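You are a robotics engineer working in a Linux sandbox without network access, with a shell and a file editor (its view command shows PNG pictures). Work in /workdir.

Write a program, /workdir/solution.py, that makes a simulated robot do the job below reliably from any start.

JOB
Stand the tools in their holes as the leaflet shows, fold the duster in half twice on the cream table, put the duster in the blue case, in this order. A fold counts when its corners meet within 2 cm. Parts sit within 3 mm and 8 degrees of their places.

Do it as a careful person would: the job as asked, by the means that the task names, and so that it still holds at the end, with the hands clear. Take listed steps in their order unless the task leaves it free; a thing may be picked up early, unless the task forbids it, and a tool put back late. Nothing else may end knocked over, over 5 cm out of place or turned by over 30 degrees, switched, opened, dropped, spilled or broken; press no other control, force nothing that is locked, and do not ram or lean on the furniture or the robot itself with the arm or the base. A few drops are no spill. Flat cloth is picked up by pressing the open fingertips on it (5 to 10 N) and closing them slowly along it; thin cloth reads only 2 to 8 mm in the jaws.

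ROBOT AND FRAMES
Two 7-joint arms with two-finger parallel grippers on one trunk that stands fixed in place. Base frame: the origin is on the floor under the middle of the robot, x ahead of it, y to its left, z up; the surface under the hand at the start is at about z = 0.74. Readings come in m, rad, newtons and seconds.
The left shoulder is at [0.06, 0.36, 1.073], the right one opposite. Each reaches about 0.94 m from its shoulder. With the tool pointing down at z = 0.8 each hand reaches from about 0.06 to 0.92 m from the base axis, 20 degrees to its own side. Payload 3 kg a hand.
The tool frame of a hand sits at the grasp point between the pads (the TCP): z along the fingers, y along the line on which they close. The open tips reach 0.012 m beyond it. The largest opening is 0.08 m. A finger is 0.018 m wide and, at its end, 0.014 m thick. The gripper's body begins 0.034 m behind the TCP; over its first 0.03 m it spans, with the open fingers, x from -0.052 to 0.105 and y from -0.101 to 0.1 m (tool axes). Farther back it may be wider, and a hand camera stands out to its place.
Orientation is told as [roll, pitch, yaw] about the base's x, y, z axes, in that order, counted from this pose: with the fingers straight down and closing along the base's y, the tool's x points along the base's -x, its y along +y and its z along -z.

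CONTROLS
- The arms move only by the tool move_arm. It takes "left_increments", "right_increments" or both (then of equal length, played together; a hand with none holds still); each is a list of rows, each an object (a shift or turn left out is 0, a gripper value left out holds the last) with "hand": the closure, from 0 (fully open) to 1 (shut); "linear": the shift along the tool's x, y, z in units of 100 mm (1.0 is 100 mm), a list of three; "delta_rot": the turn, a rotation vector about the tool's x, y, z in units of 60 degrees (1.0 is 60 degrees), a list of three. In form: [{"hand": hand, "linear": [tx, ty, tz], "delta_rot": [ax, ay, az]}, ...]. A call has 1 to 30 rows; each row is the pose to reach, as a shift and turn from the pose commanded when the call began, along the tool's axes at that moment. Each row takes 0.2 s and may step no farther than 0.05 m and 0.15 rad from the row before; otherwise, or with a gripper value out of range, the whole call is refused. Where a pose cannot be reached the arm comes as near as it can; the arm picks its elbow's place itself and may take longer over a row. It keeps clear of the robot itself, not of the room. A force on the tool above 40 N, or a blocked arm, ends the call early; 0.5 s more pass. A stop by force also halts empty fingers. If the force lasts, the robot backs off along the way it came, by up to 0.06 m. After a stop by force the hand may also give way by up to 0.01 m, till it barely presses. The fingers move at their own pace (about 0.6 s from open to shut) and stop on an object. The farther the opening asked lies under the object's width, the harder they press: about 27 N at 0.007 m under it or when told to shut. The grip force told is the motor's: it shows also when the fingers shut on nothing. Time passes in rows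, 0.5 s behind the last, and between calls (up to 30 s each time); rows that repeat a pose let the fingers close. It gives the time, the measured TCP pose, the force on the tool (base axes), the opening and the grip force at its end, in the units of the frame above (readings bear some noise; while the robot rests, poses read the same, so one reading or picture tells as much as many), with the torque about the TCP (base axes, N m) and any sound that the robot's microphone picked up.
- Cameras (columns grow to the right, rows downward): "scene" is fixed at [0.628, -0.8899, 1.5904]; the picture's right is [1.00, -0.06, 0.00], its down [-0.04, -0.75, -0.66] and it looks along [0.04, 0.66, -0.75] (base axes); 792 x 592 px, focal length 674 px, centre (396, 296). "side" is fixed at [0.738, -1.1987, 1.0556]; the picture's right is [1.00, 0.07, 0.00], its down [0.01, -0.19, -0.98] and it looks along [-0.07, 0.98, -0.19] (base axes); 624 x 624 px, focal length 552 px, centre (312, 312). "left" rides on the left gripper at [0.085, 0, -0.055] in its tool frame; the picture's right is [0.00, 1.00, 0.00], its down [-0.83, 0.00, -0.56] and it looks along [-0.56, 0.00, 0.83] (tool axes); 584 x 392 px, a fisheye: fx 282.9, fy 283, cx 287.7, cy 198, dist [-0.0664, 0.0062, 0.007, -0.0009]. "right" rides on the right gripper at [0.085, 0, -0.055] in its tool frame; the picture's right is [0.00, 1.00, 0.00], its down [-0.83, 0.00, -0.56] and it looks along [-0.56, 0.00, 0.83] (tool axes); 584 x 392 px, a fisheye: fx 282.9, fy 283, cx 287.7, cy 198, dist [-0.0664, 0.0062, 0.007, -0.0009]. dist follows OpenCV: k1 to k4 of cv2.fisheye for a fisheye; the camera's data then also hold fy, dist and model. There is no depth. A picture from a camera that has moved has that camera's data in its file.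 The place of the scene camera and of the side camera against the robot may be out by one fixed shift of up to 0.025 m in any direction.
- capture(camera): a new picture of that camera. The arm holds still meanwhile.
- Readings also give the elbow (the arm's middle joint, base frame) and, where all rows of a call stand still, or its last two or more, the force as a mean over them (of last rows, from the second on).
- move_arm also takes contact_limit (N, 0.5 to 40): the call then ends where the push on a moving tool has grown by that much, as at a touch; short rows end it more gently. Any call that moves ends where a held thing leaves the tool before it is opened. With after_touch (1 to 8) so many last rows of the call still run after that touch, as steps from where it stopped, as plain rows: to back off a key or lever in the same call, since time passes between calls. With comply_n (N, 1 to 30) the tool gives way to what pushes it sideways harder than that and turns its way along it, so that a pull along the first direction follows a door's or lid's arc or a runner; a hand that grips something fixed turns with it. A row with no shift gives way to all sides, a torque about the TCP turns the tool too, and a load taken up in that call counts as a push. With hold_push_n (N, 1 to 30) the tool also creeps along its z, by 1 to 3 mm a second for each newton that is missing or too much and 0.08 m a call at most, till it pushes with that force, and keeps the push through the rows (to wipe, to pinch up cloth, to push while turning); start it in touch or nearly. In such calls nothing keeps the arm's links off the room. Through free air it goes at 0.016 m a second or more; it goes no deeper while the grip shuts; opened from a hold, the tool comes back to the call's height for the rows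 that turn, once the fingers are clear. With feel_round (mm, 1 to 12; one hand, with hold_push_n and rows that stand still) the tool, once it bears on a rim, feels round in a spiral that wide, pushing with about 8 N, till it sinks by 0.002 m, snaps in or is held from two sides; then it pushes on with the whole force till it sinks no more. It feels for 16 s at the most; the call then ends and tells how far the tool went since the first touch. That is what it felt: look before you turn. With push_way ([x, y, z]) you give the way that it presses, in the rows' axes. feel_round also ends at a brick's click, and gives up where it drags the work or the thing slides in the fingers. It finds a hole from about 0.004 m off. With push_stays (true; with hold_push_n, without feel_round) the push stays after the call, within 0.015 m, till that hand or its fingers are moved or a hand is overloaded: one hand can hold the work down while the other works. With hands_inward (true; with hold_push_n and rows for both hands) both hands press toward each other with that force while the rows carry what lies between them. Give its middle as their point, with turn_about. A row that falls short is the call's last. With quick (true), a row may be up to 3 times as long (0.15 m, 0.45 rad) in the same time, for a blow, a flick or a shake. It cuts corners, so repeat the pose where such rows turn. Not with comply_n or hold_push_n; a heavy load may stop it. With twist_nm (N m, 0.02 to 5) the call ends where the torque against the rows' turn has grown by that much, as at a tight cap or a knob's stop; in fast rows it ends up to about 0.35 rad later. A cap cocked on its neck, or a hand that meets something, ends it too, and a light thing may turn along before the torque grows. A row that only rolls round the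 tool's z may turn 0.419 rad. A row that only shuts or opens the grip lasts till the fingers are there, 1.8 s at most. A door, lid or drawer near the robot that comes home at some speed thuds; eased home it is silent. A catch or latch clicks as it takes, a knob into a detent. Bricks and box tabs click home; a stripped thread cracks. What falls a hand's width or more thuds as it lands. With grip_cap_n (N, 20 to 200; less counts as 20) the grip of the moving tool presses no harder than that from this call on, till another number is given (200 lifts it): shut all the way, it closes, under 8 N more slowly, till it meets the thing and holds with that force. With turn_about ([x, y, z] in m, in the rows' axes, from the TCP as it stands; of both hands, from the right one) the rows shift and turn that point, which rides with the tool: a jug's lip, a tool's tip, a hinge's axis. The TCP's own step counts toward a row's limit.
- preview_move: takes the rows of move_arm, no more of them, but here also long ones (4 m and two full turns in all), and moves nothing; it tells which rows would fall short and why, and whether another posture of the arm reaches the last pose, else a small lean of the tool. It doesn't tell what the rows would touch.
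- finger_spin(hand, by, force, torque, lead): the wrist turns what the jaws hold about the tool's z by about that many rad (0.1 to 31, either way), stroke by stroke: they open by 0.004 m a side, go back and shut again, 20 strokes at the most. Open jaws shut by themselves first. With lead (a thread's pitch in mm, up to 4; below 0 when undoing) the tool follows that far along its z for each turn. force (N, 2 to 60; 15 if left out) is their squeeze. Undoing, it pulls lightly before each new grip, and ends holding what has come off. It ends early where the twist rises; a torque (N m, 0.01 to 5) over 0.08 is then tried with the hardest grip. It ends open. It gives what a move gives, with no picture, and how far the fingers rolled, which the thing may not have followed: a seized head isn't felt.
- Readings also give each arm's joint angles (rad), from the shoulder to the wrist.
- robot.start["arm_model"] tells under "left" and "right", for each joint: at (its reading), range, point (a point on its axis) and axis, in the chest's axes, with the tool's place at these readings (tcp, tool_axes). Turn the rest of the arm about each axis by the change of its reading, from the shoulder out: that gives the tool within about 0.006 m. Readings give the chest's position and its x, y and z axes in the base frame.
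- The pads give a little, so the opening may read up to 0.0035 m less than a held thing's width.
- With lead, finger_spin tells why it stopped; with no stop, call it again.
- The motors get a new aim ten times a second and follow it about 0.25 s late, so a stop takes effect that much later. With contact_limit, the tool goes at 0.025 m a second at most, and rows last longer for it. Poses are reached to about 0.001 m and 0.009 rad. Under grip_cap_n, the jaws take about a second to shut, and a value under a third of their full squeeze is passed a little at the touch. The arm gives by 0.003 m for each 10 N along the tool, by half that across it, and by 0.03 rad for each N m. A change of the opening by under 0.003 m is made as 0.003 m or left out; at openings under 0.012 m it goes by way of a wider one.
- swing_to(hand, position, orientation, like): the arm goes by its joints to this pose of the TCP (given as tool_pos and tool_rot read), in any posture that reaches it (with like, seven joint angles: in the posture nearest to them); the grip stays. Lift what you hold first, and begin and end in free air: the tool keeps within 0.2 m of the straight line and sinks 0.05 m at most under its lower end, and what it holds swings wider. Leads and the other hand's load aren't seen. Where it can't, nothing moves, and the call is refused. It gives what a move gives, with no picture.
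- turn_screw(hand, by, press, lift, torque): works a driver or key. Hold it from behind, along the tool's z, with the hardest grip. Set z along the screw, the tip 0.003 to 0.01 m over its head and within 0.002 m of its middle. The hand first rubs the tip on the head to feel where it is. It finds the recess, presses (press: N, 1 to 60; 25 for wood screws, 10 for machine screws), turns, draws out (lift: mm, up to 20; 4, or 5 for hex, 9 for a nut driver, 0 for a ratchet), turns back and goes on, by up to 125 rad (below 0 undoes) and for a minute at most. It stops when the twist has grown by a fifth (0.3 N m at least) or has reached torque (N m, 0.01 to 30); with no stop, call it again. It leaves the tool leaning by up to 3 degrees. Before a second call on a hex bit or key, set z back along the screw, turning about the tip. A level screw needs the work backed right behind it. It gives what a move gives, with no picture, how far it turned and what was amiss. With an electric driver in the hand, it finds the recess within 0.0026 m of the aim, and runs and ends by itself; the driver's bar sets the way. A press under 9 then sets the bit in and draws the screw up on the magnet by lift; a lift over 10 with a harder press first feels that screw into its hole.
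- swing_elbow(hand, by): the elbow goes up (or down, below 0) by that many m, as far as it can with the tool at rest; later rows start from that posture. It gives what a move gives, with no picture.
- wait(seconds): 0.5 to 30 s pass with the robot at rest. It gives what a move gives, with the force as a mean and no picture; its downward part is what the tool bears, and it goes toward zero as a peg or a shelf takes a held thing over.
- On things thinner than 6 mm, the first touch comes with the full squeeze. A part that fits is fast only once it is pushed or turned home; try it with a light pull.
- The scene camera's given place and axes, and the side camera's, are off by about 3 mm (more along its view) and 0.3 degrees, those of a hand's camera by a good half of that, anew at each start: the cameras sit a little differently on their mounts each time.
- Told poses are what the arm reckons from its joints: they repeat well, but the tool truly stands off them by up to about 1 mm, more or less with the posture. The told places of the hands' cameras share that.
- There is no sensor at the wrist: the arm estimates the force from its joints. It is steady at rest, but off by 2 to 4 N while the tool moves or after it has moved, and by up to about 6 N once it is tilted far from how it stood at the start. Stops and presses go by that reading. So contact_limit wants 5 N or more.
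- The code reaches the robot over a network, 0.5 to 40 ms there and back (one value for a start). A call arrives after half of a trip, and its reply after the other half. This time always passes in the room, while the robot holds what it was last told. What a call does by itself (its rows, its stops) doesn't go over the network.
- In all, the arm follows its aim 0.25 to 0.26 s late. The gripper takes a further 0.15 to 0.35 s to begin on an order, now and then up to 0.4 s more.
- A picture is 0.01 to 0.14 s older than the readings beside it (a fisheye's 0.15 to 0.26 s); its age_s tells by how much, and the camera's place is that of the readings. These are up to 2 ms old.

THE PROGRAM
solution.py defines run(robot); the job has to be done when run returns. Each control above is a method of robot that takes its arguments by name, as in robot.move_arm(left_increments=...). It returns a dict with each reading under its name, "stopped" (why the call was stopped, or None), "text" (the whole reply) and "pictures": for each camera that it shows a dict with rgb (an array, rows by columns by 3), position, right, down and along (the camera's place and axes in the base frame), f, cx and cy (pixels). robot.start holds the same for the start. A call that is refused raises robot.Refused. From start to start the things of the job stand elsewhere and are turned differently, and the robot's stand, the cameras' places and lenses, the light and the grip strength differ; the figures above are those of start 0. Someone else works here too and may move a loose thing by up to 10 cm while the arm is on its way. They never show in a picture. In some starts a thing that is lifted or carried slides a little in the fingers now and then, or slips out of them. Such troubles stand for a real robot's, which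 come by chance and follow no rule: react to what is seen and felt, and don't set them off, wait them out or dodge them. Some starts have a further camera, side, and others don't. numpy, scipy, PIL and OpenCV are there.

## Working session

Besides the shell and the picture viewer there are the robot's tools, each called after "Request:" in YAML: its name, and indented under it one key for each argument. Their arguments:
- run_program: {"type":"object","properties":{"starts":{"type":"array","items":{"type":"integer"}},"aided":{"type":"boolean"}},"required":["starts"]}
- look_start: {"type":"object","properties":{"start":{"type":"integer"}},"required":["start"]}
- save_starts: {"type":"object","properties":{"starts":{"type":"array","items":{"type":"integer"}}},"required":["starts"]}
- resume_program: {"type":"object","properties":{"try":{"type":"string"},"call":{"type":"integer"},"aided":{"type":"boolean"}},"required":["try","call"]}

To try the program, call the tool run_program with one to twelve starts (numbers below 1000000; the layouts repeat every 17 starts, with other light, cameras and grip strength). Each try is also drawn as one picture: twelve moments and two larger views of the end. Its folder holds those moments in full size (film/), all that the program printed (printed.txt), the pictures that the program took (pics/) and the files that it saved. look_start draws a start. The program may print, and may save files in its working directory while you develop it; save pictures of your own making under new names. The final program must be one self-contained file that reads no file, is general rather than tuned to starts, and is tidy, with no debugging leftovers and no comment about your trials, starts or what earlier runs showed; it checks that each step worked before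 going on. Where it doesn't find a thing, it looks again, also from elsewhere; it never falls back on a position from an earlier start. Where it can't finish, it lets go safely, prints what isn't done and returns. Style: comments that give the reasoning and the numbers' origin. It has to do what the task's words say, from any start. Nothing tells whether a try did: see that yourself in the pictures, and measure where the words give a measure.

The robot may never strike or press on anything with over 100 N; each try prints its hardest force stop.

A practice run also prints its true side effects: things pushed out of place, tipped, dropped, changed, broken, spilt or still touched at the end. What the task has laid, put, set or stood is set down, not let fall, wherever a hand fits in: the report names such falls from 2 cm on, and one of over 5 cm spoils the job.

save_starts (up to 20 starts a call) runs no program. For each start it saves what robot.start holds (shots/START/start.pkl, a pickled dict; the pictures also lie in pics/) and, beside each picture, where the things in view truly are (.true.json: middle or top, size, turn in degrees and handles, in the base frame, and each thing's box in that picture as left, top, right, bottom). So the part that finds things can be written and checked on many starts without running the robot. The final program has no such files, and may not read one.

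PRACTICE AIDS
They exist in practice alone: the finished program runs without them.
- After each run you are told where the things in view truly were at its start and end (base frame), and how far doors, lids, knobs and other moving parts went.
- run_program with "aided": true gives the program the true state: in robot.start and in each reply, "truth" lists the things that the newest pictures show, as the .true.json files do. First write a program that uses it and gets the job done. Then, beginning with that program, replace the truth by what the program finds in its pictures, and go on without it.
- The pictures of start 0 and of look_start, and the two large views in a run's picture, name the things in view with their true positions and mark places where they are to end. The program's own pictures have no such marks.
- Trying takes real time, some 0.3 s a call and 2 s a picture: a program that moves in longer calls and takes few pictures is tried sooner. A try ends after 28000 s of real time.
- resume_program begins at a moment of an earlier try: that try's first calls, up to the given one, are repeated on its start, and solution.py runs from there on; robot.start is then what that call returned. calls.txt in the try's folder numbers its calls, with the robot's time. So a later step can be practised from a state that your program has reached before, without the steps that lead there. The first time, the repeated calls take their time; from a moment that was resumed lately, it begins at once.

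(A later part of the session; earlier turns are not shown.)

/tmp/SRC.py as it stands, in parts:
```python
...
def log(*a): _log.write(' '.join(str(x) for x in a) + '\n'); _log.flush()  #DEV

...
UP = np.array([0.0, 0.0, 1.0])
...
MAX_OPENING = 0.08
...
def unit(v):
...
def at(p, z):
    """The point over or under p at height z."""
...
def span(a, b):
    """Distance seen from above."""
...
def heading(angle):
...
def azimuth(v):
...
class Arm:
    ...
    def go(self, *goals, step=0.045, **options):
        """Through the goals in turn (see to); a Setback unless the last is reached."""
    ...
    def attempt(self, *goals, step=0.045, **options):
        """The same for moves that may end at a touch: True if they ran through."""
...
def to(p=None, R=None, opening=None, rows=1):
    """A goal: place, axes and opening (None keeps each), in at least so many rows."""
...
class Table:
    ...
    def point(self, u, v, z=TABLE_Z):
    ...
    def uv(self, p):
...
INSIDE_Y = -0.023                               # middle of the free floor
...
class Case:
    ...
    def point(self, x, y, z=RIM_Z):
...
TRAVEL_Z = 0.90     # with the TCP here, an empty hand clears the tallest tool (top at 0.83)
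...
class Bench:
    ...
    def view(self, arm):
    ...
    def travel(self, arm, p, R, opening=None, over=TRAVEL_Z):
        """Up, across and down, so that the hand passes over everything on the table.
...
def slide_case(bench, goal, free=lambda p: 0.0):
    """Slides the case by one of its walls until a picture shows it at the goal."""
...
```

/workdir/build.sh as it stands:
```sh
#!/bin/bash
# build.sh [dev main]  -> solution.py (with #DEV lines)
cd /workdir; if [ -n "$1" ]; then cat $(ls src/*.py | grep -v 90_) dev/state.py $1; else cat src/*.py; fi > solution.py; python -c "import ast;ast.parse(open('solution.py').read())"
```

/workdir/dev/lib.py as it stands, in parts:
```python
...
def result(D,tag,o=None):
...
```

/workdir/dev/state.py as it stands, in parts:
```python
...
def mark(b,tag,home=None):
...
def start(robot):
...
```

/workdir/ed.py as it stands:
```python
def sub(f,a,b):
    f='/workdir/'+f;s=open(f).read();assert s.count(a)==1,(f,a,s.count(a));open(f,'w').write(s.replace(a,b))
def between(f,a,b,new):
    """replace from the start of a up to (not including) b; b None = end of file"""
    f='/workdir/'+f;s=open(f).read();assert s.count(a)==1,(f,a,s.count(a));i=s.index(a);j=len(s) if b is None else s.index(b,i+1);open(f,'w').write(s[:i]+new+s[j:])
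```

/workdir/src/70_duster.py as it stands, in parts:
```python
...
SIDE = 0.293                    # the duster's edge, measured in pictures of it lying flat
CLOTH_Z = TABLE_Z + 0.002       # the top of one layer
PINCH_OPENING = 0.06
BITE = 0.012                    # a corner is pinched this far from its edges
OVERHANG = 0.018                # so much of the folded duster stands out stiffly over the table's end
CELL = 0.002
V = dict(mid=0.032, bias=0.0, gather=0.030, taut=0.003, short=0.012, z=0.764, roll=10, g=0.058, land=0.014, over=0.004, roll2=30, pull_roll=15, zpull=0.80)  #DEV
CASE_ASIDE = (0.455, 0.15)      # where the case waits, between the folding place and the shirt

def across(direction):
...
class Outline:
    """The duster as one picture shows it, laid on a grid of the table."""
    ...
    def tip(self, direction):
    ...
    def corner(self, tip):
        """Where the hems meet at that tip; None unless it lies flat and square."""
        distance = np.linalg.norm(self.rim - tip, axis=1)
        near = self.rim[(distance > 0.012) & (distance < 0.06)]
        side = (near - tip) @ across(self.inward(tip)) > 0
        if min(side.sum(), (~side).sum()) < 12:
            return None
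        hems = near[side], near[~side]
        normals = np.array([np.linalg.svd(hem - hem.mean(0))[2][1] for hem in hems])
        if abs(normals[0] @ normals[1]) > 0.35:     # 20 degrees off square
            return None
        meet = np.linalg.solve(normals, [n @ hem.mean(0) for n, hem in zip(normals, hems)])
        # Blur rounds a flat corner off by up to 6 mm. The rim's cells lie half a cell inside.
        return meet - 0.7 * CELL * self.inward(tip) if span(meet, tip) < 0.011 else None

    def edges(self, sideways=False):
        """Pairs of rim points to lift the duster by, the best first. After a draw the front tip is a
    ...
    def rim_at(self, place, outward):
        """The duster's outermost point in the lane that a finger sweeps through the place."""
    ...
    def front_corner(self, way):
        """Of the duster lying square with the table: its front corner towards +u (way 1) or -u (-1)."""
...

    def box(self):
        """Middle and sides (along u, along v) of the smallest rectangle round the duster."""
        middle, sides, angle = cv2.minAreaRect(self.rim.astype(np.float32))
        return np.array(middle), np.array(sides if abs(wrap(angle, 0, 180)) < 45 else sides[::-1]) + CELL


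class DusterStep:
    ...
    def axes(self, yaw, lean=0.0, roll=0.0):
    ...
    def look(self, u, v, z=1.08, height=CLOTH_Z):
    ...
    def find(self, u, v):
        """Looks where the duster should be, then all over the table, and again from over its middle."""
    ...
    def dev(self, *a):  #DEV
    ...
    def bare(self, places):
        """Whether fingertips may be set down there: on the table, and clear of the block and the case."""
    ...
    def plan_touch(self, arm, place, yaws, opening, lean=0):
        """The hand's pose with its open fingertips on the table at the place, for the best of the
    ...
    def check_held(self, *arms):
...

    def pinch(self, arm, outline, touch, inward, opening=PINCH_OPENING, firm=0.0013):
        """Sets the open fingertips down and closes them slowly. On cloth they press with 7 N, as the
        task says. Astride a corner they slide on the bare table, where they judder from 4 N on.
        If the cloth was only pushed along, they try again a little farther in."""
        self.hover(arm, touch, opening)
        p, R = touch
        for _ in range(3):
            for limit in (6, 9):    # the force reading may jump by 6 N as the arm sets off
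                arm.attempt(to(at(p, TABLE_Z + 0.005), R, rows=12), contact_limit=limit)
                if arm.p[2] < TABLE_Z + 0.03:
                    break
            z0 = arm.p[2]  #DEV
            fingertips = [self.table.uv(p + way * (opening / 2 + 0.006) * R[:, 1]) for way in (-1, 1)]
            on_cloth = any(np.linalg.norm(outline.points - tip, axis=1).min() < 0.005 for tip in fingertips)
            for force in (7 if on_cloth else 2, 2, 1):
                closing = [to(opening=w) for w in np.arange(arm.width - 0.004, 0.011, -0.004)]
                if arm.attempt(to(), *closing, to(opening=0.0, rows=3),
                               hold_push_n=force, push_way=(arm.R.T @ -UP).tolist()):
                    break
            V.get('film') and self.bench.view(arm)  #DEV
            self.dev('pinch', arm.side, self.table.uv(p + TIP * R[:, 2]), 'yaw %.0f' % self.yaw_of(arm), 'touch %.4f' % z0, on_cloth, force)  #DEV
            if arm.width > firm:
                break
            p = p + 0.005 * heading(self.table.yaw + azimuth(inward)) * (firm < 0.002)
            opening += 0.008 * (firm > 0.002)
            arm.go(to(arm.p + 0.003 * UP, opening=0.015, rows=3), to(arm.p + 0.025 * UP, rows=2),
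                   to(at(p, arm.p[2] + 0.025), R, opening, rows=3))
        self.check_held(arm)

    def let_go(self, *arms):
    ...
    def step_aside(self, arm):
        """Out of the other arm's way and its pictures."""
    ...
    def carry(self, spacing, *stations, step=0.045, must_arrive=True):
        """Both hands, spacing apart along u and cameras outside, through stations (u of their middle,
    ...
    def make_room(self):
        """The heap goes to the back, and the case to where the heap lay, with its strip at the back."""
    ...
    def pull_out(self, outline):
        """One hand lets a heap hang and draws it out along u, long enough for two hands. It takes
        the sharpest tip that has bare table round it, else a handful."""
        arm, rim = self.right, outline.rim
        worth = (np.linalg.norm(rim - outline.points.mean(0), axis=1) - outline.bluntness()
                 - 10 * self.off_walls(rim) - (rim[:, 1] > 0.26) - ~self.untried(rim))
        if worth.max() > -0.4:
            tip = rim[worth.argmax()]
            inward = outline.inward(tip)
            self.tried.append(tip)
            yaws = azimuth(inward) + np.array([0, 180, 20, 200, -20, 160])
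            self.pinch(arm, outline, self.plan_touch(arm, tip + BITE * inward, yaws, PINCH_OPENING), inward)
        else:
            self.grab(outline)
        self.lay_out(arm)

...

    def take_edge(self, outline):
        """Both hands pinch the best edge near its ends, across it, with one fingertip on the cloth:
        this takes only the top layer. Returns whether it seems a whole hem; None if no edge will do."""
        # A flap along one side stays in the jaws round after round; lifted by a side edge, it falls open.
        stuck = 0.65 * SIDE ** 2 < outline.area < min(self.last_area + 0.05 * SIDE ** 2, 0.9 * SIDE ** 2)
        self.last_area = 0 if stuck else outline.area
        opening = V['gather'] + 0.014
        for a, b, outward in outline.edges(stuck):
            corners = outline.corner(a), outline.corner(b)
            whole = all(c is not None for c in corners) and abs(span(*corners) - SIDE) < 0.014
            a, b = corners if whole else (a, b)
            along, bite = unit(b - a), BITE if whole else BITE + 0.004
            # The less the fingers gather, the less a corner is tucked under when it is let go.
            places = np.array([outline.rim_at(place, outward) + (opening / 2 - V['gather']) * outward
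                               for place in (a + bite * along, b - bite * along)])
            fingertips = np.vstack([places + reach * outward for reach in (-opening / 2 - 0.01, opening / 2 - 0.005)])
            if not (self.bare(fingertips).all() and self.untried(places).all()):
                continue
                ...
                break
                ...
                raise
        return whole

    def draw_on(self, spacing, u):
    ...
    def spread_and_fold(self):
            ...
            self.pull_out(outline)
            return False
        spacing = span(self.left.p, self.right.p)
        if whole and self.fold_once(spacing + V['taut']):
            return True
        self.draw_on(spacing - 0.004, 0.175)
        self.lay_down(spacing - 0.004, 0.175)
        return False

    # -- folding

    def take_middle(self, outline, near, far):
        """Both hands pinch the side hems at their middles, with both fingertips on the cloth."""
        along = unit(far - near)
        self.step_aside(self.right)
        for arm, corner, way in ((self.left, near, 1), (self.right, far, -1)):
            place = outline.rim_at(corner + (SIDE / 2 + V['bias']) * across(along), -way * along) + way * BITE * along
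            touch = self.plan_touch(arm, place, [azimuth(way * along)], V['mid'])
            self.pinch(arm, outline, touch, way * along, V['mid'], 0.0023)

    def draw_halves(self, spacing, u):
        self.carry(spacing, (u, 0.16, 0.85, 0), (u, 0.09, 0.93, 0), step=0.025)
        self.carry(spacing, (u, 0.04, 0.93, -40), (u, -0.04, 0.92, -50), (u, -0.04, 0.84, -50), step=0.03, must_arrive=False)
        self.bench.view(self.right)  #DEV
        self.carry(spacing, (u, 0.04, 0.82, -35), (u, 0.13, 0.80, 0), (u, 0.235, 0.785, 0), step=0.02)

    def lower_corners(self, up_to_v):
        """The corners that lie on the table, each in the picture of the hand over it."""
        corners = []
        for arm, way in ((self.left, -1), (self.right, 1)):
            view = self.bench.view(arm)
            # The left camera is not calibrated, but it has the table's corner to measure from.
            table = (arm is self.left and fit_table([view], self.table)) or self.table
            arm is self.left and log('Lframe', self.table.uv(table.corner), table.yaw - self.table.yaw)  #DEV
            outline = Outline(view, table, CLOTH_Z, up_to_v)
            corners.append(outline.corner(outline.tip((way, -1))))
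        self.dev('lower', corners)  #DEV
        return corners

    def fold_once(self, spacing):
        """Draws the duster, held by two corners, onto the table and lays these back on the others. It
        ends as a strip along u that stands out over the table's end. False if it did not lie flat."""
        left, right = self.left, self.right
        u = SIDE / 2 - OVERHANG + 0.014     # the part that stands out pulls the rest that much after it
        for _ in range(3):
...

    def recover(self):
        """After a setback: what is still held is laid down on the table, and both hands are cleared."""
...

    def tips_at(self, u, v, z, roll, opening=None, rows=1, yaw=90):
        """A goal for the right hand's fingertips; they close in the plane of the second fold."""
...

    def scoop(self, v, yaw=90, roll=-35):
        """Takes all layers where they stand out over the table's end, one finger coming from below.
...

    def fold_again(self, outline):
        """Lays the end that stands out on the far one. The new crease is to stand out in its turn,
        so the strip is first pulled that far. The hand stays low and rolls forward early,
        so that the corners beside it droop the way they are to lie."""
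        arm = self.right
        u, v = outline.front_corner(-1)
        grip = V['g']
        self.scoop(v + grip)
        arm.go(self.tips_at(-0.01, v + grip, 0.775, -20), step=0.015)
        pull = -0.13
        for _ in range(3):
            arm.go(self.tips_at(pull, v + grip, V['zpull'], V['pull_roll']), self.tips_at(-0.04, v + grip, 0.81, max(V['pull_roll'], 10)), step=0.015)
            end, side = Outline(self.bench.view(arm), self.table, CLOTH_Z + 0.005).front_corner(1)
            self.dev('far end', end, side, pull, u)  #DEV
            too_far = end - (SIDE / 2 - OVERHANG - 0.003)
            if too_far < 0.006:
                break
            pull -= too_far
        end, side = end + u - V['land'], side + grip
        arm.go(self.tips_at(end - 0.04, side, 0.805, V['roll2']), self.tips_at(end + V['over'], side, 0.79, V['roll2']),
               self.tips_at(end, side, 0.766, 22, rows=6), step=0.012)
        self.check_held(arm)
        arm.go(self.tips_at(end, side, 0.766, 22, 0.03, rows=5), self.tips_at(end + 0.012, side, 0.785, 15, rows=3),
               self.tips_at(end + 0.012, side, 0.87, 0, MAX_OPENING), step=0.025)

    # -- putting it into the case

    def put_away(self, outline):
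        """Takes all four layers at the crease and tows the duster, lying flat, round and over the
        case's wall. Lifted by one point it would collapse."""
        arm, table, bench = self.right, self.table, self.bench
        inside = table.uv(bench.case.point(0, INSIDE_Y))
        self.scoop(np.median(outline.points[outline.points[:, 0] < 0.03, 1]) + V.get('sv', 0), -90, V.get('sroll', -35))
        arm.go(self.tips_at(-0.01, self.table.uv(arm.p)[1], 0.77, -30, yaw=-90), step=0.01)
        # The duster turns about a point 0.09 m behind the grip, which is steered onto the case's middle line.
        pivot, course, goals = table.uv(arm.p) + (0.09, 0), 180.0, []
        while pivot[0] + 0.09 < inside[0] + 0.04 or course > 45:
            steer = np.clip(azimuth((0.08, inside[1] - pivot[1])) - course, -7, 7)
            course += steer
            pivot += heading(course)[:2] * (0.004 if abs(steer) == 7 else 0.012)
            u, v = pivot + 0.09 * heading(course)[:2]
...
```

View /workdir/v/a.png

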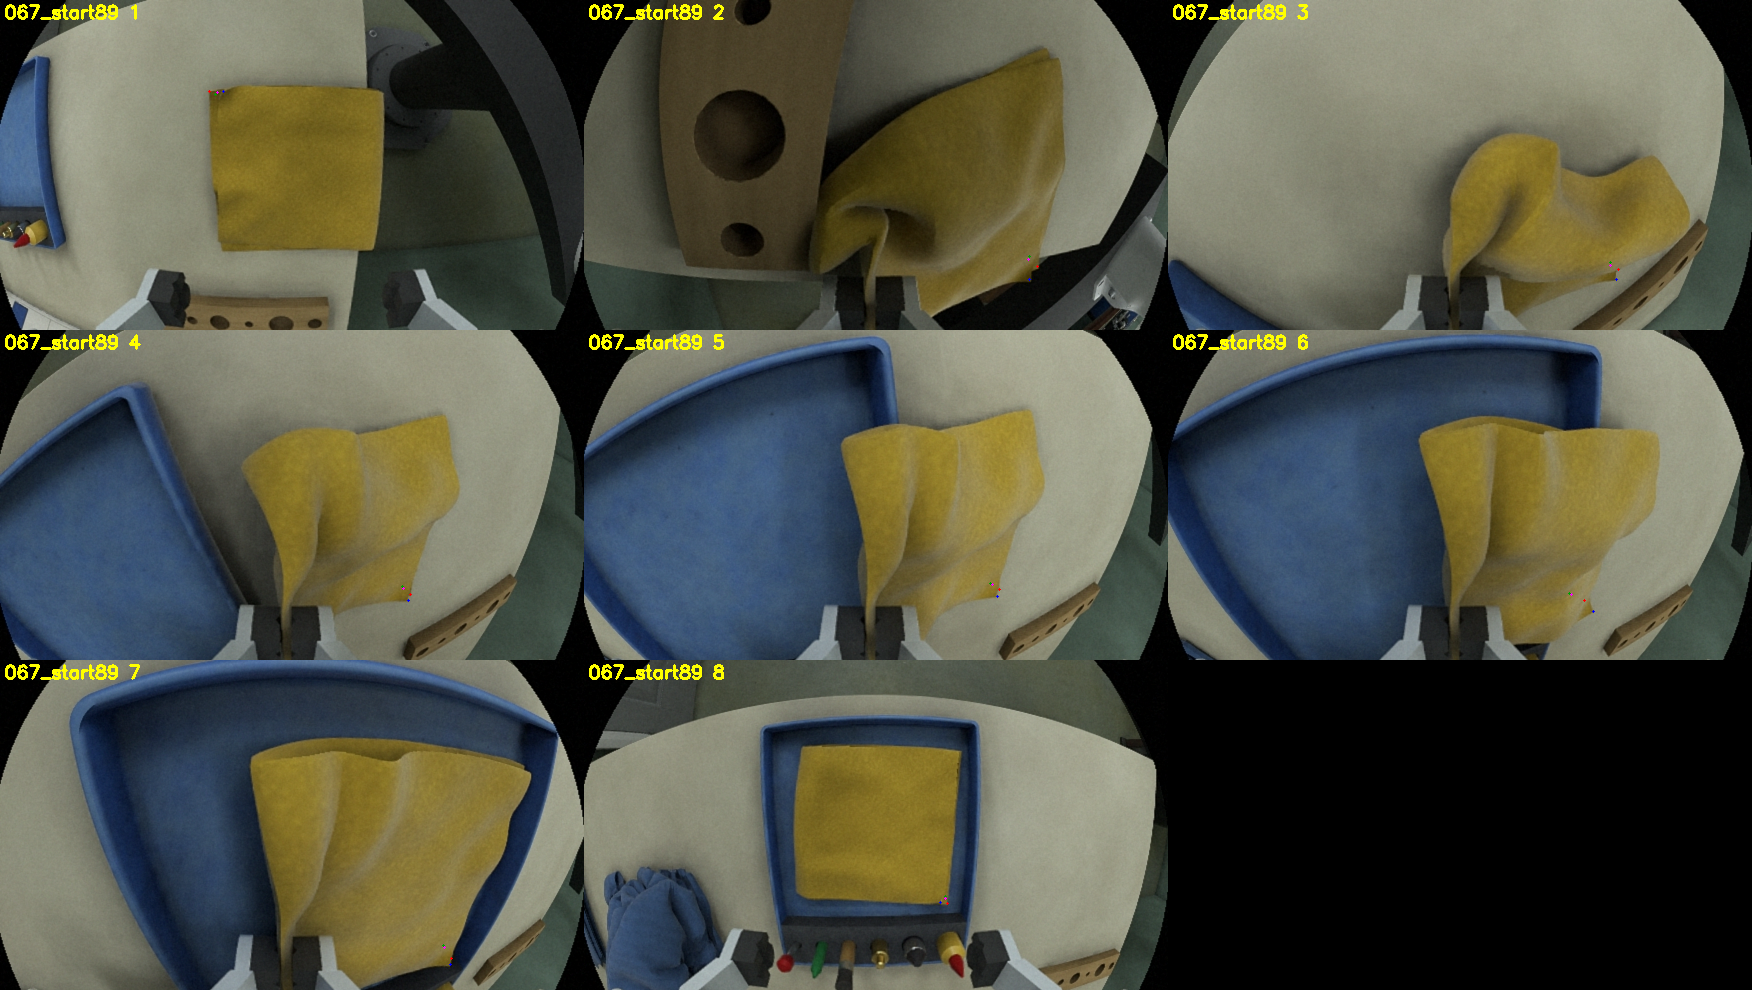

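```bash
cd /workdir; cp src/70_duster.py dev/old70e.py
cat > /tmp/a.py <<'E'
from ed import *
f='src/70_duster.py'
between(f,"PINCH_OPENING = 0.06","CASE_ASIDE",'''BITE = 0.012                    # a corner is pinched this far from its edges
OVERHANG = 0.018                # so much of the folded duster stands out stiffly over the table's end
CELL = 0.002
V = {}  #DEV
''')
sub(f,"    def box(self):",'''    def front_hem(self):
        """Its two front corners, if a whole hem lies flat between them; else None."""
        near, far = (self.corner(self.tip((way, -1))) for way in (-1, 1))
        return (near, far) if near is not None and far is not None and abs(span(near, far) - SIDE) < 0.014 else None

    def measures(self, along_u, along_v):
        """Whether it is a rectangle of that size. Two layers that are 0.02 m out of
        step are 0.01 m wider than they should be, and their thickness adds 0.005 m."""
        sides = self.box()[1]
        over = sides - (along_u, along_v)
        return bool(self.area > 0.88 * sides.prod() and over.min() > -0.008 and over.max() < 0.02)

    def box(self):''')
sub(f,"opening=PINCH_OPENING, firm=0.0013):","opening, firm=0.0013):")
sub(f,"            V.get('film') and self.bench.view(arm)  #DEV\n            self.dev('pinch'","            self.dev('pinch'")
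sub(f,"self.plan_touch(arm, tip + BITE * inward, yaws, PINCH_OPENING), inward)","self.plan_touch(arm, tip + BITE * inward, yaws, 0.06), inward, 0.06)")
between(f,"    def take_edge(self, outline):","        for a, b, outward in outline.edges(stuck)",'''    def take_edge(self, outline):
        """Both hands pinch the best edge near its ends, across it, with one fingertip on the cloth:
        this takes only the top layer. False if no edge will do."""
        # A flap along one side stays in the jaws round after round; lifted by a side edge, it falls open.
        stuck = 0.65 * SIDE ** 2 < outline.area < min(self.last_area + 0.05 * SIDE ** 2, 0.9 * SIDE ** 2)
        stuck = stuck and not outline.front_hem()
        self.last_area = 0 if stuck else outline.area
        opening, gather = 0.044, 0.03       # so much cloth buckles up between the fingers
''')
sub(f,"""            # The less the fingers gather, the less a corner is tucked under when it is let go.
""","")
sub(f,"(opening / 2 - V['gather'])","(opening / 2 - gather)")
sub(f,"""        else:
            return None
        log('edge', a, b, whole, '%.3f' % span(a, b), 'stuck' * stuck, V['gather'])  #DEV""","""        else:
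            return False
        log('edge', a, b, whole, '%.3f' % span(a, b), 'stuck' * stuck)  #DEV""")
between(f,"        return whole\n","    def recover(self):",'''        return True

    def spread(self, outline):
        """One round of spreading. Both hands hang the duster before the table's front edge and draw
        it onto the top: the edge smooths out the lower corners, which would land tucked under."""
        if not self.take_edge(outline):
            return self.pull_out(outline)
        spacing, u = span(self.left.p, self.right.p) - 0.004, 0.165
        self.carry(spacing, (u, 0.15, 0.93, 0), (u, 0.09, 1.06, 0))
        # Where the robot stands close to the table, its own shoulder may cut this part short.
        self.carry(spacing, (u, 0.04, 1.06, -40), (u, -0.04, 1.05, -50), (u, -0.04, 0.92, -50), step=0.03,
                   must_arrive=False)
        self.carry(spacing, (u, 0.04, 0.88, -35), (u, 0.13, 0.83, 0), (u, 0.29, 0.78, 5), step=0.022)
        self.let_go(self.left, self.right)
        self.step_aside(self.left)
        self.tried = []

    # -- folding

    def take_middle(self, outline):
        """If the duster lies flat, both hands pinch the middles of its side hems, with both
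        fingertips on the cloth. At a smaller opening than this they slide without raising a fold."""
        hem, opening = outline.front_hem(), 0.05
        if hem is None or outline.area < V.get('flat', 0.8) * SIDE ** 2:
            return False
        along = unit(hem[1] - hem[0])
        back, plans = across(along), []
        for arm, corner, way in zip((self.left, self.right), hem, (1, -1)):
            middle = corner + SIDE / 2 * back
            rim = outline.rim_at(middle, -way * along)
            place = rim + way * BITE * along
            touch = self.plan_touch(arm, place, [azimuth(way * along)], opening)
            if not (touch and span(rim, middle) < 0.015 and self.bare([place - 0.04 * back, place + 0.04 * back]).all()):
                return False
            plans.append((arm, touch, way * along))
        self.step_aside(self.right)
        for arm, touch, inward in plans:
            self.pinch(arm, outline, touch, inward, opening, firm=0.0023)
        return True

    def fold_once(self):
        """Hanging from its middle line the duster folds itself, and no corner needs to be handled.
        It is drawn onto the table as a strip along u that stands out over the table's end."""
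        spacing = span(self.left.p, self.right.p) + V.get('taut', 0.003)    # a slack crease would sag into a bow
        u = SIDE / 2 - OVERHANG + 0.007     # the part that stands out pulls the rest that much after it
        self.carry(spacing, (u, 0.16, 0.85, 0), (u, 0.09, 0.93, 0), step=0.025)
        self.carry(spacing, (u, 0.04, 0.93, -40), (u, -0.04, 0.92, -50), (u, -0.04, 0.84, -50), step=0.03,
                   must_arrive=False)
        self.carry(spacing, (u, 0.04, 0.82, -35), (u, 0.13, 0.80, 0), (u, 0.205, 0.785, 0), step=0.02)
        self.carry(spacing, (u, 0.22, 0.768, 0), step=0.01)
        self.let_go(self.left, self.right)
        self.step_aside(self.left)

''')
between(f,"    def scoop(self",None,'''    def fold_again(self, outline):
        """Lays the end that stands out on the far one. One finger comes from below and so takes both
        layers; a pinch from above would get only the upper one. The new crease is to stand out in its
        turn, so the strip is first pulled that far. The hand stays low and rolls forward early, so that
        the corners beside it droop the way they are to lie."""
        arm, tips = self.right, self.tips_at
        u, v = outline.front_corner(-1)
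        grip = 0.058        # behind the corners: nearer to them, the other wing would flop over
        v += grip
        self.bench.travel(arm, *tips(-0.008, v, 0.79, -35, MAX_OPENING)[:3])
        arm.go(tips(-0.008, v, 0.77, -35), tips(-0.004, v, 0.746, -35, rows=4), tips(0.003, v, 0.746, -35, rows=2),
               tips(0.003, v, 0.746, -35, 0.0, rows=5))
        self.dev('scoop', v)  #DEV
        self.check_held(arm)
        arm.go(tips(-0.01, v, 0.775, -20), step=0.015)
        pull = -0.141
        for _ in range(3):
            arm.go(tips(pull, v, 0.80, 15), tips(-0.04, v, 0.81, 15), tips(0.015, v, 0.825, 15), step=0.015)
            end, side = Outline(self.bench.view(arm), self.table, CLOTH_Z + 0.002).front_corner(1)
            self.dev('far end', end, side, pull, u)  #DEV
            too_far = end - (SIDE / 2 - OVERHANG + 0.002)
            if too_far < 0.004:
                break
            pull -= too_far
        self.check_held(arm)
        u, v = end + u - 0.005, side + grip - 0.002
        arm.go(tips(u - 0.045, v, 0.805, 35), tips(u + 0.002, v, 0.78, 35), tips(u, v, 0.76, 28, rows=5),
               tips(u, v, 0.76, 25, 0.024, rows=4), tips(u + 0.024, v, 0.758, 22, rows=4),
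               tips(u + 0.028, v, 0.775, 15), step=0.01)
        self.bench.view(arm); result(self, 'landed')  #DEV
        # A light stroke towards the corners, just over the four layers, lays them down.
        arm.attempt(tips(end - 0.07, side + 0.022, 0.78, 0, 0.0), tips(end - 0.06, side + 0.017, 0.751, 0),
                    tips(end + 0.015, side + 0.01, 0.75, 0), step=0.008)
        arm.go(to(arm.p + 0.03 * UP, rows=2), to(at(arm.p, 0.87), opening=MAX_OPENING), step=0.025)

    # -- putting it into the case

    def put_away(self, outline):
        """Takes all four layers at the middle of the crease and tows the duster, lying flat, round and
        over the case's wall; lifted by one point it would collapse. The fingers come in nearly level,
        since steeper ones would roll the crease and so shift the upper half."""
        arm, table, bench = self.right, self.table, self.bench
        inside = table.uv(bench.case.point(0, INSIDE_Y))
        v = np.median(outline.points[outline.points[:, 0] < 0.03, 1])

        def tips(u, z, roll, opening=None, rows=1):
            return self.tips_at(u, v, z, roll, opening, rows, yaw=-90)

        bench.travel(arm, *tips(-0.05, 0.81, -35, 0.05)[:3])
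        # Where the robot stands close to the table, its own base keeps the hand steeper.
        for roll in (-65, -58, -50, -42, -35):
            if arm.attempt(tips(-0.04, 0.742, roll)):
                break
        arm.go(tips(-0.002, 0.742, roll, rows=5), tips(-0.002, 0.742, roll, 0.015, rows=6),
               tips(-0.002, 0.742, roll, 0.0, rows=3))
        self.dev('scoop2', v, roll)  #DEV
        self.check_held(arm)
        arm.go(tips(-0.01, 0.77, -30), step=0.01)
        # The duster turns about a point 0.09 m behind the grip, which is steered onto the case's middle line.
        pivot, course, goals = table.uv(arm.p) + (0.09, 0), 180.0, []
        while pivot[0] + 0.09 < inside[0] + 0.046 or course > 45:
            steer = np.clip(azimuth((0.08, inside[1] - pivot[1])) - course, -7, 7)
            course += steer
            pivot += heading(course)[:2] * (0.004 if abs(steer) == 7 else 0.008)
            u, v = pivot + 0.09 * heading(course)[:2]
            z = np.interp(u - inside[0], (-0.2, -0.13, -0.03, 0.048), (0.775, 0.805, 0.805, 0.768))
            goals.append(to(table.point(u, v, z), self.axes(course + 90, 0, 15)))
        arm.go(*goals)
        bench.view(arm); self.dev('towed')  #DEV
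        self.check_held(arm)
        arm.attempt(to(opening=0.024, rows=4), to(arm.p + 0.01 * table.U + 0.015 * UP, rows=2),
                    to(at(arm.p + 0.01 * table.U, TRAVEL_Z), opening=MAX_OPENING))
''')
E
python - < /tmp/a.py
cat > dev/m8.py <<'E'
def run(robot):
    b,D,tag=start(robot)
    if tag=='tools': D.make_room();mark(b,'room',D.home)
    while b.right.time<1500:
        try:
            log('ROUND %.0f'%b.right.time)
            o=D.find(0.17,0.19)
            if o.area>0.75*SIDE**2: mark(b,'flat',D.home)
            if not D.take_middle(o): D.spread(o);continue
            D.fold_once();mark(b,'fold1',D.home)
            o=D.look(0.13,0.16,1.02);result(D,'fold1',o);side(D,0.25,-0.03,'far');side(D,0.03,-0.02,'near')
            if not o.measures(SIDE,SIDE/2): continue
            D.fold_again(o);mark(b,'fold2',D.home)
            o=D.look(0.07,0.16,0.98,0.748);result(D,'fold2',o)
            if not o.measures(SIDE/2,SIDE/2): continue
            D.put_away(o);mark(b,'case',D.home)
            o=D.look(*D.table.uv(b.case.point(0,INSIDE_Y)),1.0,0.752);result(D,'case',o)
            try: slide_case(b,D.home)
            except Setback as e: log('SETBACK',e)
            o=D.look(*D.table.uv(b.case.point(0,INSIDE_Y)),1.0,0.752);result(D,'home',o)
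            return
        except Setback as e:
            log('SETBACK',e)
            if 'not found' in str(e): return
            try: D.recover()
            except Setback as e: log('SETBACK2',e)
E
./build.sh "dev/lib.py dev/m8.py"; python -c "import ast,sys;import solution" ; grep -n "V\[" src/*.py
```

```text
src/25_table.py:20:        return (np.asarray(p, float)[..., :2] - self.corner[:2]) @ np.array([self.U[:2], self.V[:2]]).T
```

Request:
run_program:
  starts: [102,103,104,105,107,108,110,111,115,118]
  aided: true

```text
start 102: the program ran to its end; ended at 840 s after 380 calls; force stops 2, the hardest at 40 N; side effects: none; picture: runs/068_start102/film.png
truly, at the start (base frame, m): blue case middle [0.539, -0.242, 0.753], turned 122.0 degrees; oiler middle [0.638, 0.034, 0.778], turned -115.0 degrees; drill chuck middle [0.712, -0.083, 0.766], turned 164.0 degrees; brass arbor middle [0.765, -0.104, 0.767], turned 131.0 degrees; chip brush middle [0.583, -0.033, 0.787], turned -45.0 degrees; marking crayon middle [0.677, -0.127, 0.781], turned -45.0 degrees; tommy bar middle [0.631, -0.081, 0.778], turned -45.0 degrees; duster middle [0.742, -0.396, 0.761], its own corners [[0.752, -0.294, 0.741], [0.797, -0.377, 0.741], [0.753, -0.467, 0.789], [0.679, -0.347, 0.75]], 22% lying open; cream table top [0.993, -0.47, 0.74], turned -45.0 degrees; blue case inside top [0.558, -0.23, 0.744], turned 122.0 degrees; tool block middle [0.641, -0.091, 0.749], turned -45.0 degrees
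truly, at the end (base frame, m): blue case middle [0.539, -0.248, 0.753], turned 121.0 degrees; oiler middle [0.498, -0.36, 0.784], turned -165.0 degrees; drill chuck middle [0.479, -0.329, 0.772], turned -66.0 degrees; brass arbor middle [0.462, -0.301, 0.773], turned 63.0 degrees; chip brush middle [0.446, -0.276, 0.787], turned -124.0 degrees; marking crayon middle [0.432, -0.252, 0.781], turned -141.0 degrees; tommy bar middle [0.418, -0.23, 0.778], turned -156.0 degrees; duster middle [0.557, -0.248, 0.749], its own corners [[0.535, -0.34, 0.749], [0.532, -0.346, 0.753], [0.531, -0.343, 0.754], [0.537, -0.34, 0.747]], 26% lying open; cream table top [0.993, -0.47, 0.74], turned -45.0 degrees; blue case inside top [0.558, -0.236, 0.744], turned 121.0 degrees; tool block middle [0.639, -0.092, 0.749], turned -45.0 degrees

start 103: the program ran to its end; ended at 840 s after 400 calls; force stops 0; side effects: none; picture: runs/068_start103/film.png
truly, at the start (base frame, m): blue case middle [0.568, -0.175, 0.753], turned -147.0 degrees; oiler middle [0.672, 0.031, 0.778], turned 37.0 degrees; drill chuck middle [0.724, -0.018, 0.766], turned 129.0 degrees; brass arbor middle [0.653, 0.096, 0.767], turned 30.0 degrees; chip brush middle [0.583, 0.038, 0.787], turned -45.0 degrees; marking crayon middle [0.677, -0.056, 0.781], turned -45.0 degrees; tommy bar middle [0.631, -0.011, 0.778], turned -45.0 degrees; duster middle [0.742, -0.326, 0.761], its own corners [[0.752, -0.223, 0.741], [0.797, -0.306, 0.741], [0.753, -0.396, 0.789], [0.679, -0.277, 0.75]], 22% lying open; cream table top [0.993, -0.4, 0.74], turned -45.0 degrees; blue case inside top [0.555, -0.156, 0.744], turned -147.0 degrees; tool block middle [0.641, -0.02, 0.749], turned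 -45.0 degrees
truly, at the end (base frame, m): blue case middle [0.57, -0.18, 0.753], turned -147.0 degrees; oiler middle [0.683, -0.217, 0.784], turned 28.0 degrees; drill chuck middle [0.652, -0.237, 0.772], turned -41.0 degrees; brass arbor middle [0.625, -0.256, 0.773], turned 11.0 degrees; chip brush middle [0.6, -0.272, 0.787], turned -76.0 degrees; marking crayon middle [0.578, -0.287, 0.781], turned -74.0 degrees; tommy bar middle [0.556, -0.301, 0.778], turned -64.0 degrees; duster middle [0.562, -0.161, 0.75], its own corners [[0.668, -0.179, 0.746], [0.657, -0.19, 0.756], [0.651, -0.18, 0.753], [0.637, -0.194, 0.766]], 27% lying open; cream table top [0.993, -0.4, 0.74], turned -45.0 degrees; blue case inside top [0.557, -0.161, 0.744], turned -147.0 degrees; tool block middle [0.641, -0.02, 0.749], turned -45.0 degrees; leaflet middle [0.999, -0.128, 0.873], turned -44.0 degrees

start 104: the program ran to its end; ended at 813 s after 377 calls; force stops 0; side effects: none; picture: runs/068_start104/film.png
truly, at the start (base frame, m): blue case middle [0.539, -0.249, 0.753], turned 62.0 degrees; oiler middle [0.575, 0.05, 0.778], turned 8.0 degrees; drill chuck middle [0.722, -0.067, 0.766], turned -166.0 degrees; brass arbor middle [0.655, 0.139, 0.767], turned -58.0 degrees; chip brush middle [0.58, 0.004, 0.787], turned -40.0 degrees; marking crayon middle [0.682, -0.082, 0.781], turned -40.0 degrees; tommy bar middle [0.633, -0.041, 0.778], turned -40.0 degrees; duster middle [0.703, -0.361, 0.762], its own corners [[0.692, -0.26, 0.743], [0.762, -0.342, 0.741], [0.701, -0.425, 0.794], [0.628, -0.316, 0.768]], 22% lying open; cream table top [0.958, -0.435, 0.74], turned -45.0 degrees; blue case inside top [0.56, -0.259, 0.744], turned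 62.0 degrees
truly, at the end (base frame, m): blue case middle [0.54, -0.248, 0.753], turned 62.0 degrees; oiler middle [0.424, -0.27, 0.784], turned -3.0 degrees; drill chuck middle [0.44, -0.237, 0.772], turned -97.0 degrees; brass arbor middle [0.456, -0.208, 0.773], turned 82.0 degrees; chip brush middle [0.47, -0.182, 0.787], turned 98.0 degrees; marking crayon middle [0.484, -0.158, 0.781], turned 119.0 degrees; tommy bar middle [0.495, -0.136, 0.778], turned -38.0 degrees; duster middle [0.563, -0.269, 0.748], its own corners [[0.47, -0.308, 0.747], [0.472, -0.309, 0.746], [0.474, -0.311, 0.745], [0.482, -0.283, 0.763]], 26% lying open; cream table top [0.958, -0.435, 0.74], turned -45.0 degrees; blue case inside top [0.561, -0.259, 0.744], turned 62.0 degrees; tool block middle [0.643, -0.049, 0.749], turned -40.0 degrees

start 105: the program ran to its end; ended at 1543 s after 644 calls; force stops 6, the hardest at 40 N; side effects: none; picture: runs/068_start105/film.png
truly, at the start (base frame, m): blue case middle [0.455, -0.21, 0.753], turned 31.0 degrees; oiler middle [0.58, -0.033, 0.778], turned -86.0 degrees; drill chuck middle [0.467, 0.01, 0.766], turned -67.0 degrees; brass arbor middle [0.588, 0.136, 0.767], turned -123.0 degrees; chip brush middle [0.497, -0.022, 0.787], turned -45.0 degrees; marking crayon middle [0.591, -0.117, 0.781], turned -45.0 degrees; tommy bar middle [0.546, -0.071, 0.778], turned -45.0 degrees; duster middle [0.61, -0.317, 0.759], its own corners [[0.64, -0.204, 0.744], [0.671, -0.294, 0.741], [0.599, -0.395, 0.741], [0.489, -0.349, 0.741]], 29% lying open; cream table top [0.887, -0.435, 0.74], turned -45.0 degrees; blue case inside top [0.467, -0.23, 0.744], turned 31.0 degrees; tool block middle [0.555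, -0.081, 0.749], turned -45.0 degrees
truly, at the end (base frame, m): blue case middle [0.621, -0.415, 0.753], turned -44.0 degrees; oiler middle [0.632, -0.296, 0.784], turned -152.0 degrees; drill chuck middle [0.659, -0.322, 0.772], turned 76.0 degrees; brass arbor middle [0.683, -0.345, 0.773], turned -79.0 degrees; chip brush middle [0.704, -0.365, 0.787], turned -14.0 degrees; marking crayon middle [0.723, -0.385, 0.781], turned 49.0 degrees; tommy bar middle [0.742, -0.403, 0.778], turned 16.0 degrees; duster middle [0.324, -0.087, 0.729], its own corners [[0.398, -0.172, 0.741], [0.28, -0.145, 0.757], [0.392, -0.179, 0.741], [0.261, -0.122, 0.673]], 22% lying open; cream table top [0.887, -0.435, 0.74], turned -45.0 degrees; blue case inside top [0.605, -0.432, 0.744], turned -44.0 degrees; tool block middle [0.554, -0.08, 0.749], turned -45.0 degrees

start 107: the program ran to its end; ended at 639 s after 318 calls; force stops 1, the hardest at 40 N; side effects: none; picture: runs/068_start107/film.png
truly, at the start (base frame, m): blue case middle [0.493, -0.043, 0.753], turned -39.0 degrees; oiler middle [0.631, 0.256, 0.778], turned -125.0 degrees; drill chuck middle [0.619, 0.073, 0.772], turned -45.0 degrees; brass arbor middle [0.7, 0.069, 0.767], turned -169.0 degrees; chip brush middle [0.547, 0.144, 0.787], turned -45.0 degrees; marking crayon middle [0.641, 0.05, 0.781], turned -45.0 degrees; tommy bar middle [0.596, 0.095, 0.778], turned -45.0 degrees; duster middle [0.705, -0.143, 0.759], its own corners [[0.704, -0.045, 0.741], [0.761, -0.122, 0.741], [0.708, -0.202, 0.741], [0.665, -0.069, 0.754]], 22% lying open; cream table top [0.958, -0.294, 0.74], turned -45.0 degrees; blue case inside top [0.479, -0.061, 0.744], turned -39.0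 degrees; tool block middle [0.605, 0.086, 0.749], turned -45.0 degrees; blue work t-shirt middle [0.968, -0.392, 0.784], its own corners (two of the hem, then the upper outer ends) [[0.908, -0.464, 0.743], [0.963, -0.373, 0.742], [0.999, -0.537, 0.752], [0.879, -0.398, 0.741]], the middle of its top edge [1.068, -0.338, 0.745], 12% lying open
truly, at the end (base frame, m): blue case middle [0.493, -0.046, 0.753], turned -40.0 degrees; oiler middle [0.496, 0.073, 0.784], turned -116.0 degrees; drill chuck middle [0.524, 0.05, 0.772], turned 84.0 degrees; brass arbor middle [0.549, 0.028, 0.773], turned 110.0 degrees; chip brush middle [0.572, 0.009, 0.787], turned -14.0 degrees; marking crayon middle [0.592, -0.009, 0.781], turned 24.0 degrees; tommy bar middle [0.613, -0.026, 0.778], turned 124.0 degrees; duster middle [0.469, -0.065, 0.75], its own corners [[0.462, 0.035, 0.746], [0.448, 0.029, 0.752], [0.472, 0.031, 0.747], [0.472, 0.029, 0.751]], 27% lying open; cream table top [0.958, -0.294, 0.74], turned -45.0 degrees; blue case inside top [0.478, -0.064, 0.744], turned -40.0 degrees; tool block middle [0.605, 0.086, 0.749], turned -45.0 degrees

start 108: the program ran to its end; ended at 641 s after 305 calls; force stops 2, the hardest at 40 N; side effects: none; picture: runs/068_start108/film.png
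truly, at the start (base frame, m): blue case middle [0.444, -0.255, 0.753], turned 57.0 degrees; oiler middle [0.454, -0.042, 0.778], turned -15.0 degrees; drill chuck middle [0.633, -0.075, 0.766], turned 101.0 degrees; brass arbor middle [0.527, -0.13, 0.767], turned 3.0 degrees; chip brush middle [0.477, 0.003, 0.787], turned -45.0 degrees; marking crayon middle [0.571, -0.091, 0.781], turned -45.0 degrees; tommy bar middle [0.525, -0.046, 0.778], turned -45.0 degrees; duster middle [0.665, -0.304, 0.76], its own corners [[0.668, -0.208, 0.745], [0.714, -0.284, 0.741], [0.705, -0.365, 0.768], [0.573, -0.279, 0.745]], 21% lying open; cream table top [0.887, -0.435, 0.74], turned -45.0 degrees; blue case inside top [0.463, -0.267, 0.744], turned 57.0 degrees; tool block middle [0.535, -0.055, 0.749], turned -45.0 degrees
truly, at the end (base frame, m): blue case middle [0.446, -0.255, 0.753], turned 55.0 degrees; oiler middle [0.326, -0.264, 0.784], turned 111.0 degrees; drill chuck middle [0.348, -0.233, 0.772], turned -99.0 degrees; brass arbor middle [0.367, -0.205, 0.773], turned 169.0 degrees; chip brush middle [0.384, -0.181, 0.787], turned 84.0 degrees; marking crayon middle [0.399, -0.159, 0.781], turned 118.0 degrees; tommy bar middle [0.414, -0.138, 0.778], turned 114.0 degrees; duster middle [0.458, -0.279, 0.751], its own corners [[0.363, -0.308, 0.748], [0.368, -0.284, 0.76], [0.367, -0.291, 0.755], [0.363, -0.303, 0.753]], 27% lying open; cream table top [0.887, -0.435, 0.74], turned -45.0 degrees; blue case inside top [0.465, -0.268, 0.744], turned 55.0 degrees; tool block middle [0.534, -0.055, 0.749], turned -45.0 degrees; leaflet middle [0.9, -0.15, 0.873], turned -47.0 degrees

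start 110: the program ran to its end; ended at 1122 s after 509 calls; force stops 3, the hardest at 40 N; side effects: none; picture: runs/068_start110/film.png
truly, at the start (base frame, m): blue case middle [0.442, -0.234, 0.753], turned 143.0 degrees; oiler middle [0.424, -0.027, 0.778], turned 161.0 degrees; drill chuck middle [0.5, -0.062, 0.766], turned 56.0 degrees; brass arbor middle [0.599, -0.105, 0.767], turned -112.0 degrees; chip brush middle [0.522, 0.025, 0.787], turned -45.0 degrees; marking crayon middle [0.617, -0.069, 0.781], turned -45.0 degrees; tommy bar middle [0.572, -0.024, 0.778], turned -45.0 degrees; duster middle [0.624, -0.335, 0.756], its own corners [[0.644, -0.23, 0.749], [0.683, -0.308, 0.741], [0.647, -0.399, 0.741], [0.51, -0.345, 0.749]], 32% lying open; cream table top [0.887, -0.435, 0.74], turned -45.0 degrees; blue case inside top [0.456, -0.216, 0.744], turned 143.0 degrees; tool block middle [0.581, -0.033, 0.749], turned -45.0 degrees; leaflet middle [0.915, -0.163, 0.873], turned -44.0 degrees
truly, at the end (base frame, m): blue case middle [0.434, -0.246, 0.753], turned 150.0 degrees; oiler middle [0.453, -0.365, 0.784], turned 128.0 degrees; drill chuck middle [0.421, -0.347, 0.772], turned -14.0 degrees; brass arbor middle [0.392, -0.33, 0.773], turned 136.0 degrees; chip brush middle [0.367, -0.315, 0.787], turned -118.0 degrees; marking crayon middle [0.343, -0.302, 0.781], turned -117.0 degrees; tommy bar middle [0.32, -0.289, 0.778], turned -90.0 degrees; duster middle [0.457, -0.231, 0.748], its own corners [[0.478, -0.329, 0.746], [0.478, -0.327, 0.759], [0.473, -0.326, 0.76], [0.478, -0.326, 0.745]], 26% lying open; cream table top [0.887, -0.435, 0.74], turned -45.0 degrees; blue case inside top [0.446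, -0.226, 0.744], turned 150.0 degrees; tool block middle [0.581, -0.033, 0.749], turned -45.0 degrees

start 111: the program crashed; ended at 359 s after 215 calls; force stops 0; side effects: none; picture: runs/068_start111/film.png
truly, at the start (base frame, m): blue case middle [0.485, -0.133, 0.753], turned -35.0 degrees; oiler middle [0.594, 0.093, 0.778], turned 102.0 degrees; drill chuck middle [0.708, -0.003, 0.766], turned 119.0 degrees; brass arbor middle [0.641, 0.067, 0.767], turned 103.0 degrees; chip brush middle [0.546, 0.063, 0.787], turned -43.0 degrees; marking crayon middle [0.642, -0.029, 0.781], turned -43.0 degrees; tommy bar middle [0.596, 0.015, 0.778], turned -43.0 degrees; duster middle [0.707, -0.29, 0.761], its own corners [[0.717, -0.188, 0.741], [0.762, -0.271, 0.741], [0.718, -0.361, 0.789], [0.643, -0.241, 0.75]], 22% lying open; cream table top [0.958, -0.364, 0.74], turned -45.0 degrees; blue case inside top [0.472, -0.152, 0.744], turned -35.0 degrees; tool block middle [0.605, 0.006, 0.749], turned -43.0 degrees
truly, at the end (base frame, m): blue case middle [0.698, -0.335, 0.753], turned -38.0 degrees; oiler middle [0.696, -0.215, 0.784], turned 101.0 degrees; drill chuck middle [0.725, -0.238, 0.772], turned -164.0 degrees; brass arbor middle [0.751, -0.257, 0.773], turned 169.0 degrees; chip brush middle [0.775, -0.276, 0.787], turned -7.0 degrees; marking crayon middle [0.797, -0.292, 0.781], turned 35.0 degrees; tommy bar middle [0.817, -0.308, 0.778], turned -14.0 degrees; duster middle [0.675, 0.09, 0.766], its own corners [[0.743, 0.133, 0.746], [0.731, 0.103, 0.741], [0.702, 0.032, 0.741], [0.666, 0.114, 0.757]], 16% lying open; cream table top [0.958, -0.364, 0.74], turned -45.0 degrees; blue case inside top [0.684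, -0.353, 0.744], turned -38.0 degrees; blue work t-shirt middle [0.969, -0.463, 0.784], its own corners (two of the hem, then the upper outer ends) [[0.909, -0.534, 0.743], [0.963, -0.443, 0.742], [0.999, -0.608, 0.752], [0.879, -0.469, 0.741]], the middle of its top edge [1.068, -0.409, 0.745], 12% lying open; leaflet middle [0.948, -0.114, 0.873], turned -40.0 degrees; tool block middle [0.605, 0.006, 0.749], turned -43.0 degrees
Traceback (most recent call last):
  File "solution.py", line 1725, in run
    if tag=='tools': D.make_room();mark(b,'room',D.home)
                     ~~~~~~~~~~~^^
  File "solution.py", line 1484, in make_room
    return slide_case(self.bench, Case(*self.table.point(*CASE_ASIDE)[:2], self.table.yaw))
  File "solution.py", line 1193, in slide_case
    raise Setback('the case could not be slid to its place')
<run_path>.Setback: the case could not be slid to its place

start 115: the program ran to its end; ended at 702 s after 325 calls; force stops 2, the hardest at 40 N; side effects: none; picture: runs/068_start115/film.png
truly, at the start (base frame, m): blue case middle [0.422, -0.237, 0.753], turned -139.0 degrees; oiler middle [0.452, 0.031, 0.778], turned 130.0 degrees; drill chuck middle [0.501, -0.078, 0.766], turned -36.0 degrees; brass arbor middle [0.464, -0.056, 0.767], turned -145.0 degrees; chip brush middle [0.519, 0.008, 0.787], turned -43.0 degrees; marking crayon middle [0.617, -0.083, 0.781], turned -43.0 degrees; tommy bar middle [0.57, -0.039, 0.778], turned -43.0 degrees; duster middle [0.614, -0.311, 0.757], its own corners [[0.618, -0.195, 0.741], [0.674, -0.277, 0.742], [0.608, -0.371, 0.741], [0.523, -0.328, 0.741]], 28% lying open; cream table top [0.887, -0.435, 0.74], turned -45.0 degrees; blue case inside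 top [0.406, -0.22, 0.744], turned -139.0 degrees; tool block middle [0.579, -0.048, 0.749], turned -43.0 degrees
truly, at the end (base frame, m): blue case middle [0.414, -0.238, 0.753], turned -138.0 degrees; oiler middle [0.532, -0.258, 0.784], turned 63.0 degrees; drill chuck middle [0.505, -0.283, 0.772], turned -95.0 degrees; brass arbor middle [0.48, -0.305, 0.773], turned -171.0 degrees; chip brush middle [0.458, -0.325, 0.787], turned -78.0 degrees; marking crayon middle [0.438, -0.343, 0.781], turned -59.0 degrees; tommy bar middle [0.418, -0.36, 0.778], turned -52.0 degrees; duster middle [0.406, -0.214, 0.748], its own corners [[0.503, -0.222, 0.75], [0.499, -0.215, 0.745], [0.505, -0.214, 0.747], [0.507, -0.222, 0.748]], 27% lying open; cream table top [0.887, -0.435, 0.74], turned -45.0 degrees; blue case inside top [0.399, -0.221, 0.744], turned -138.0 degrees; tool block middle [0.579, -0.048, 0.749], turned -43.0 degrees

start 118: the program ran to its end; ended at 1065 s after 484 calls; force stops 4, the hardest at 40 N; side effects: none; picture: runs/068_start118/film.png
truly, at the start (base frame, m): blue case middle [0.452, -0.213, 0.753], turned -136.0 degrees; oiler middle [0.617, -0.06, 0.778], turned 157.0 degrees; drill chuck middle [0.554, -0.005, 0.766], turned -126.0 degrees; brass arbor middle [0.557, 0.134, 0.767], turned 111.0 degrees; chip brush middle [0.47, -0.021, 0.787], turned -46.0 degrees; marking crayon middle [0.562, -0.117, 0.781], turned -46.0 degrees; tommy bar middle [0.518, -0.071, 0.778], turned -46.0 degrees; duster middle [0.647, -0.306, 0.756], its own corners [[0.671, -0.192, 0.741], [0.708, -0.275, 0.741], [0.66, -0.394, 0.741], [0.539, -0.304, 0.741]], 34% lying open; cream table top [0.887, -0.435,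 0.74], turned -45.0 degrees; blue case inside top [0.436, -0.197, 0.744], turned -136.0 degrees; tool block middle [0.527, -0.08, 0.749], turned -46.0 degrees
truly, at the end (base frame, m): blue case middle [0.466, -0.22, 0.753], turned -127.0 degrees; oiler middle [0.585, -0.216, 0.784], turned 145.0 degrees; drill chuck middle [0.563, -0.245, 0.772], turned 105.0 degrees; brass arbor middle [0.543, -0.272, 0.773], turned 91.0 degrees; chip brush middle [0.526, -0.296, 0.787], turned -67.0 degrees; marking crayon middle [0.509, -0.318, 0.781], turned -57.0 degrees; tommy bar middle [0.494, -0.338, 0.778], turned -59.0 degrees; duster middle [0.452, -0.202, 0.756], its own corners [[0.531, -0.178, 0.753], [0.54, -0.163, 0.745], [0.54, -0.161, 0.761], [0.53, -0.173, 0.753]], 22% lying open; cream table top [0.887, -0.435, 0.74], turned -45.0 degrees; blue case inside top [0.448, -0.206, 0.744], turned -127.0 degrees; tool block middle [0.545, -0.085, 0.749], turned -47.0 degrees; leaflet middle [0.891, -0.176, 0.873], turned -53.0 degrees
```

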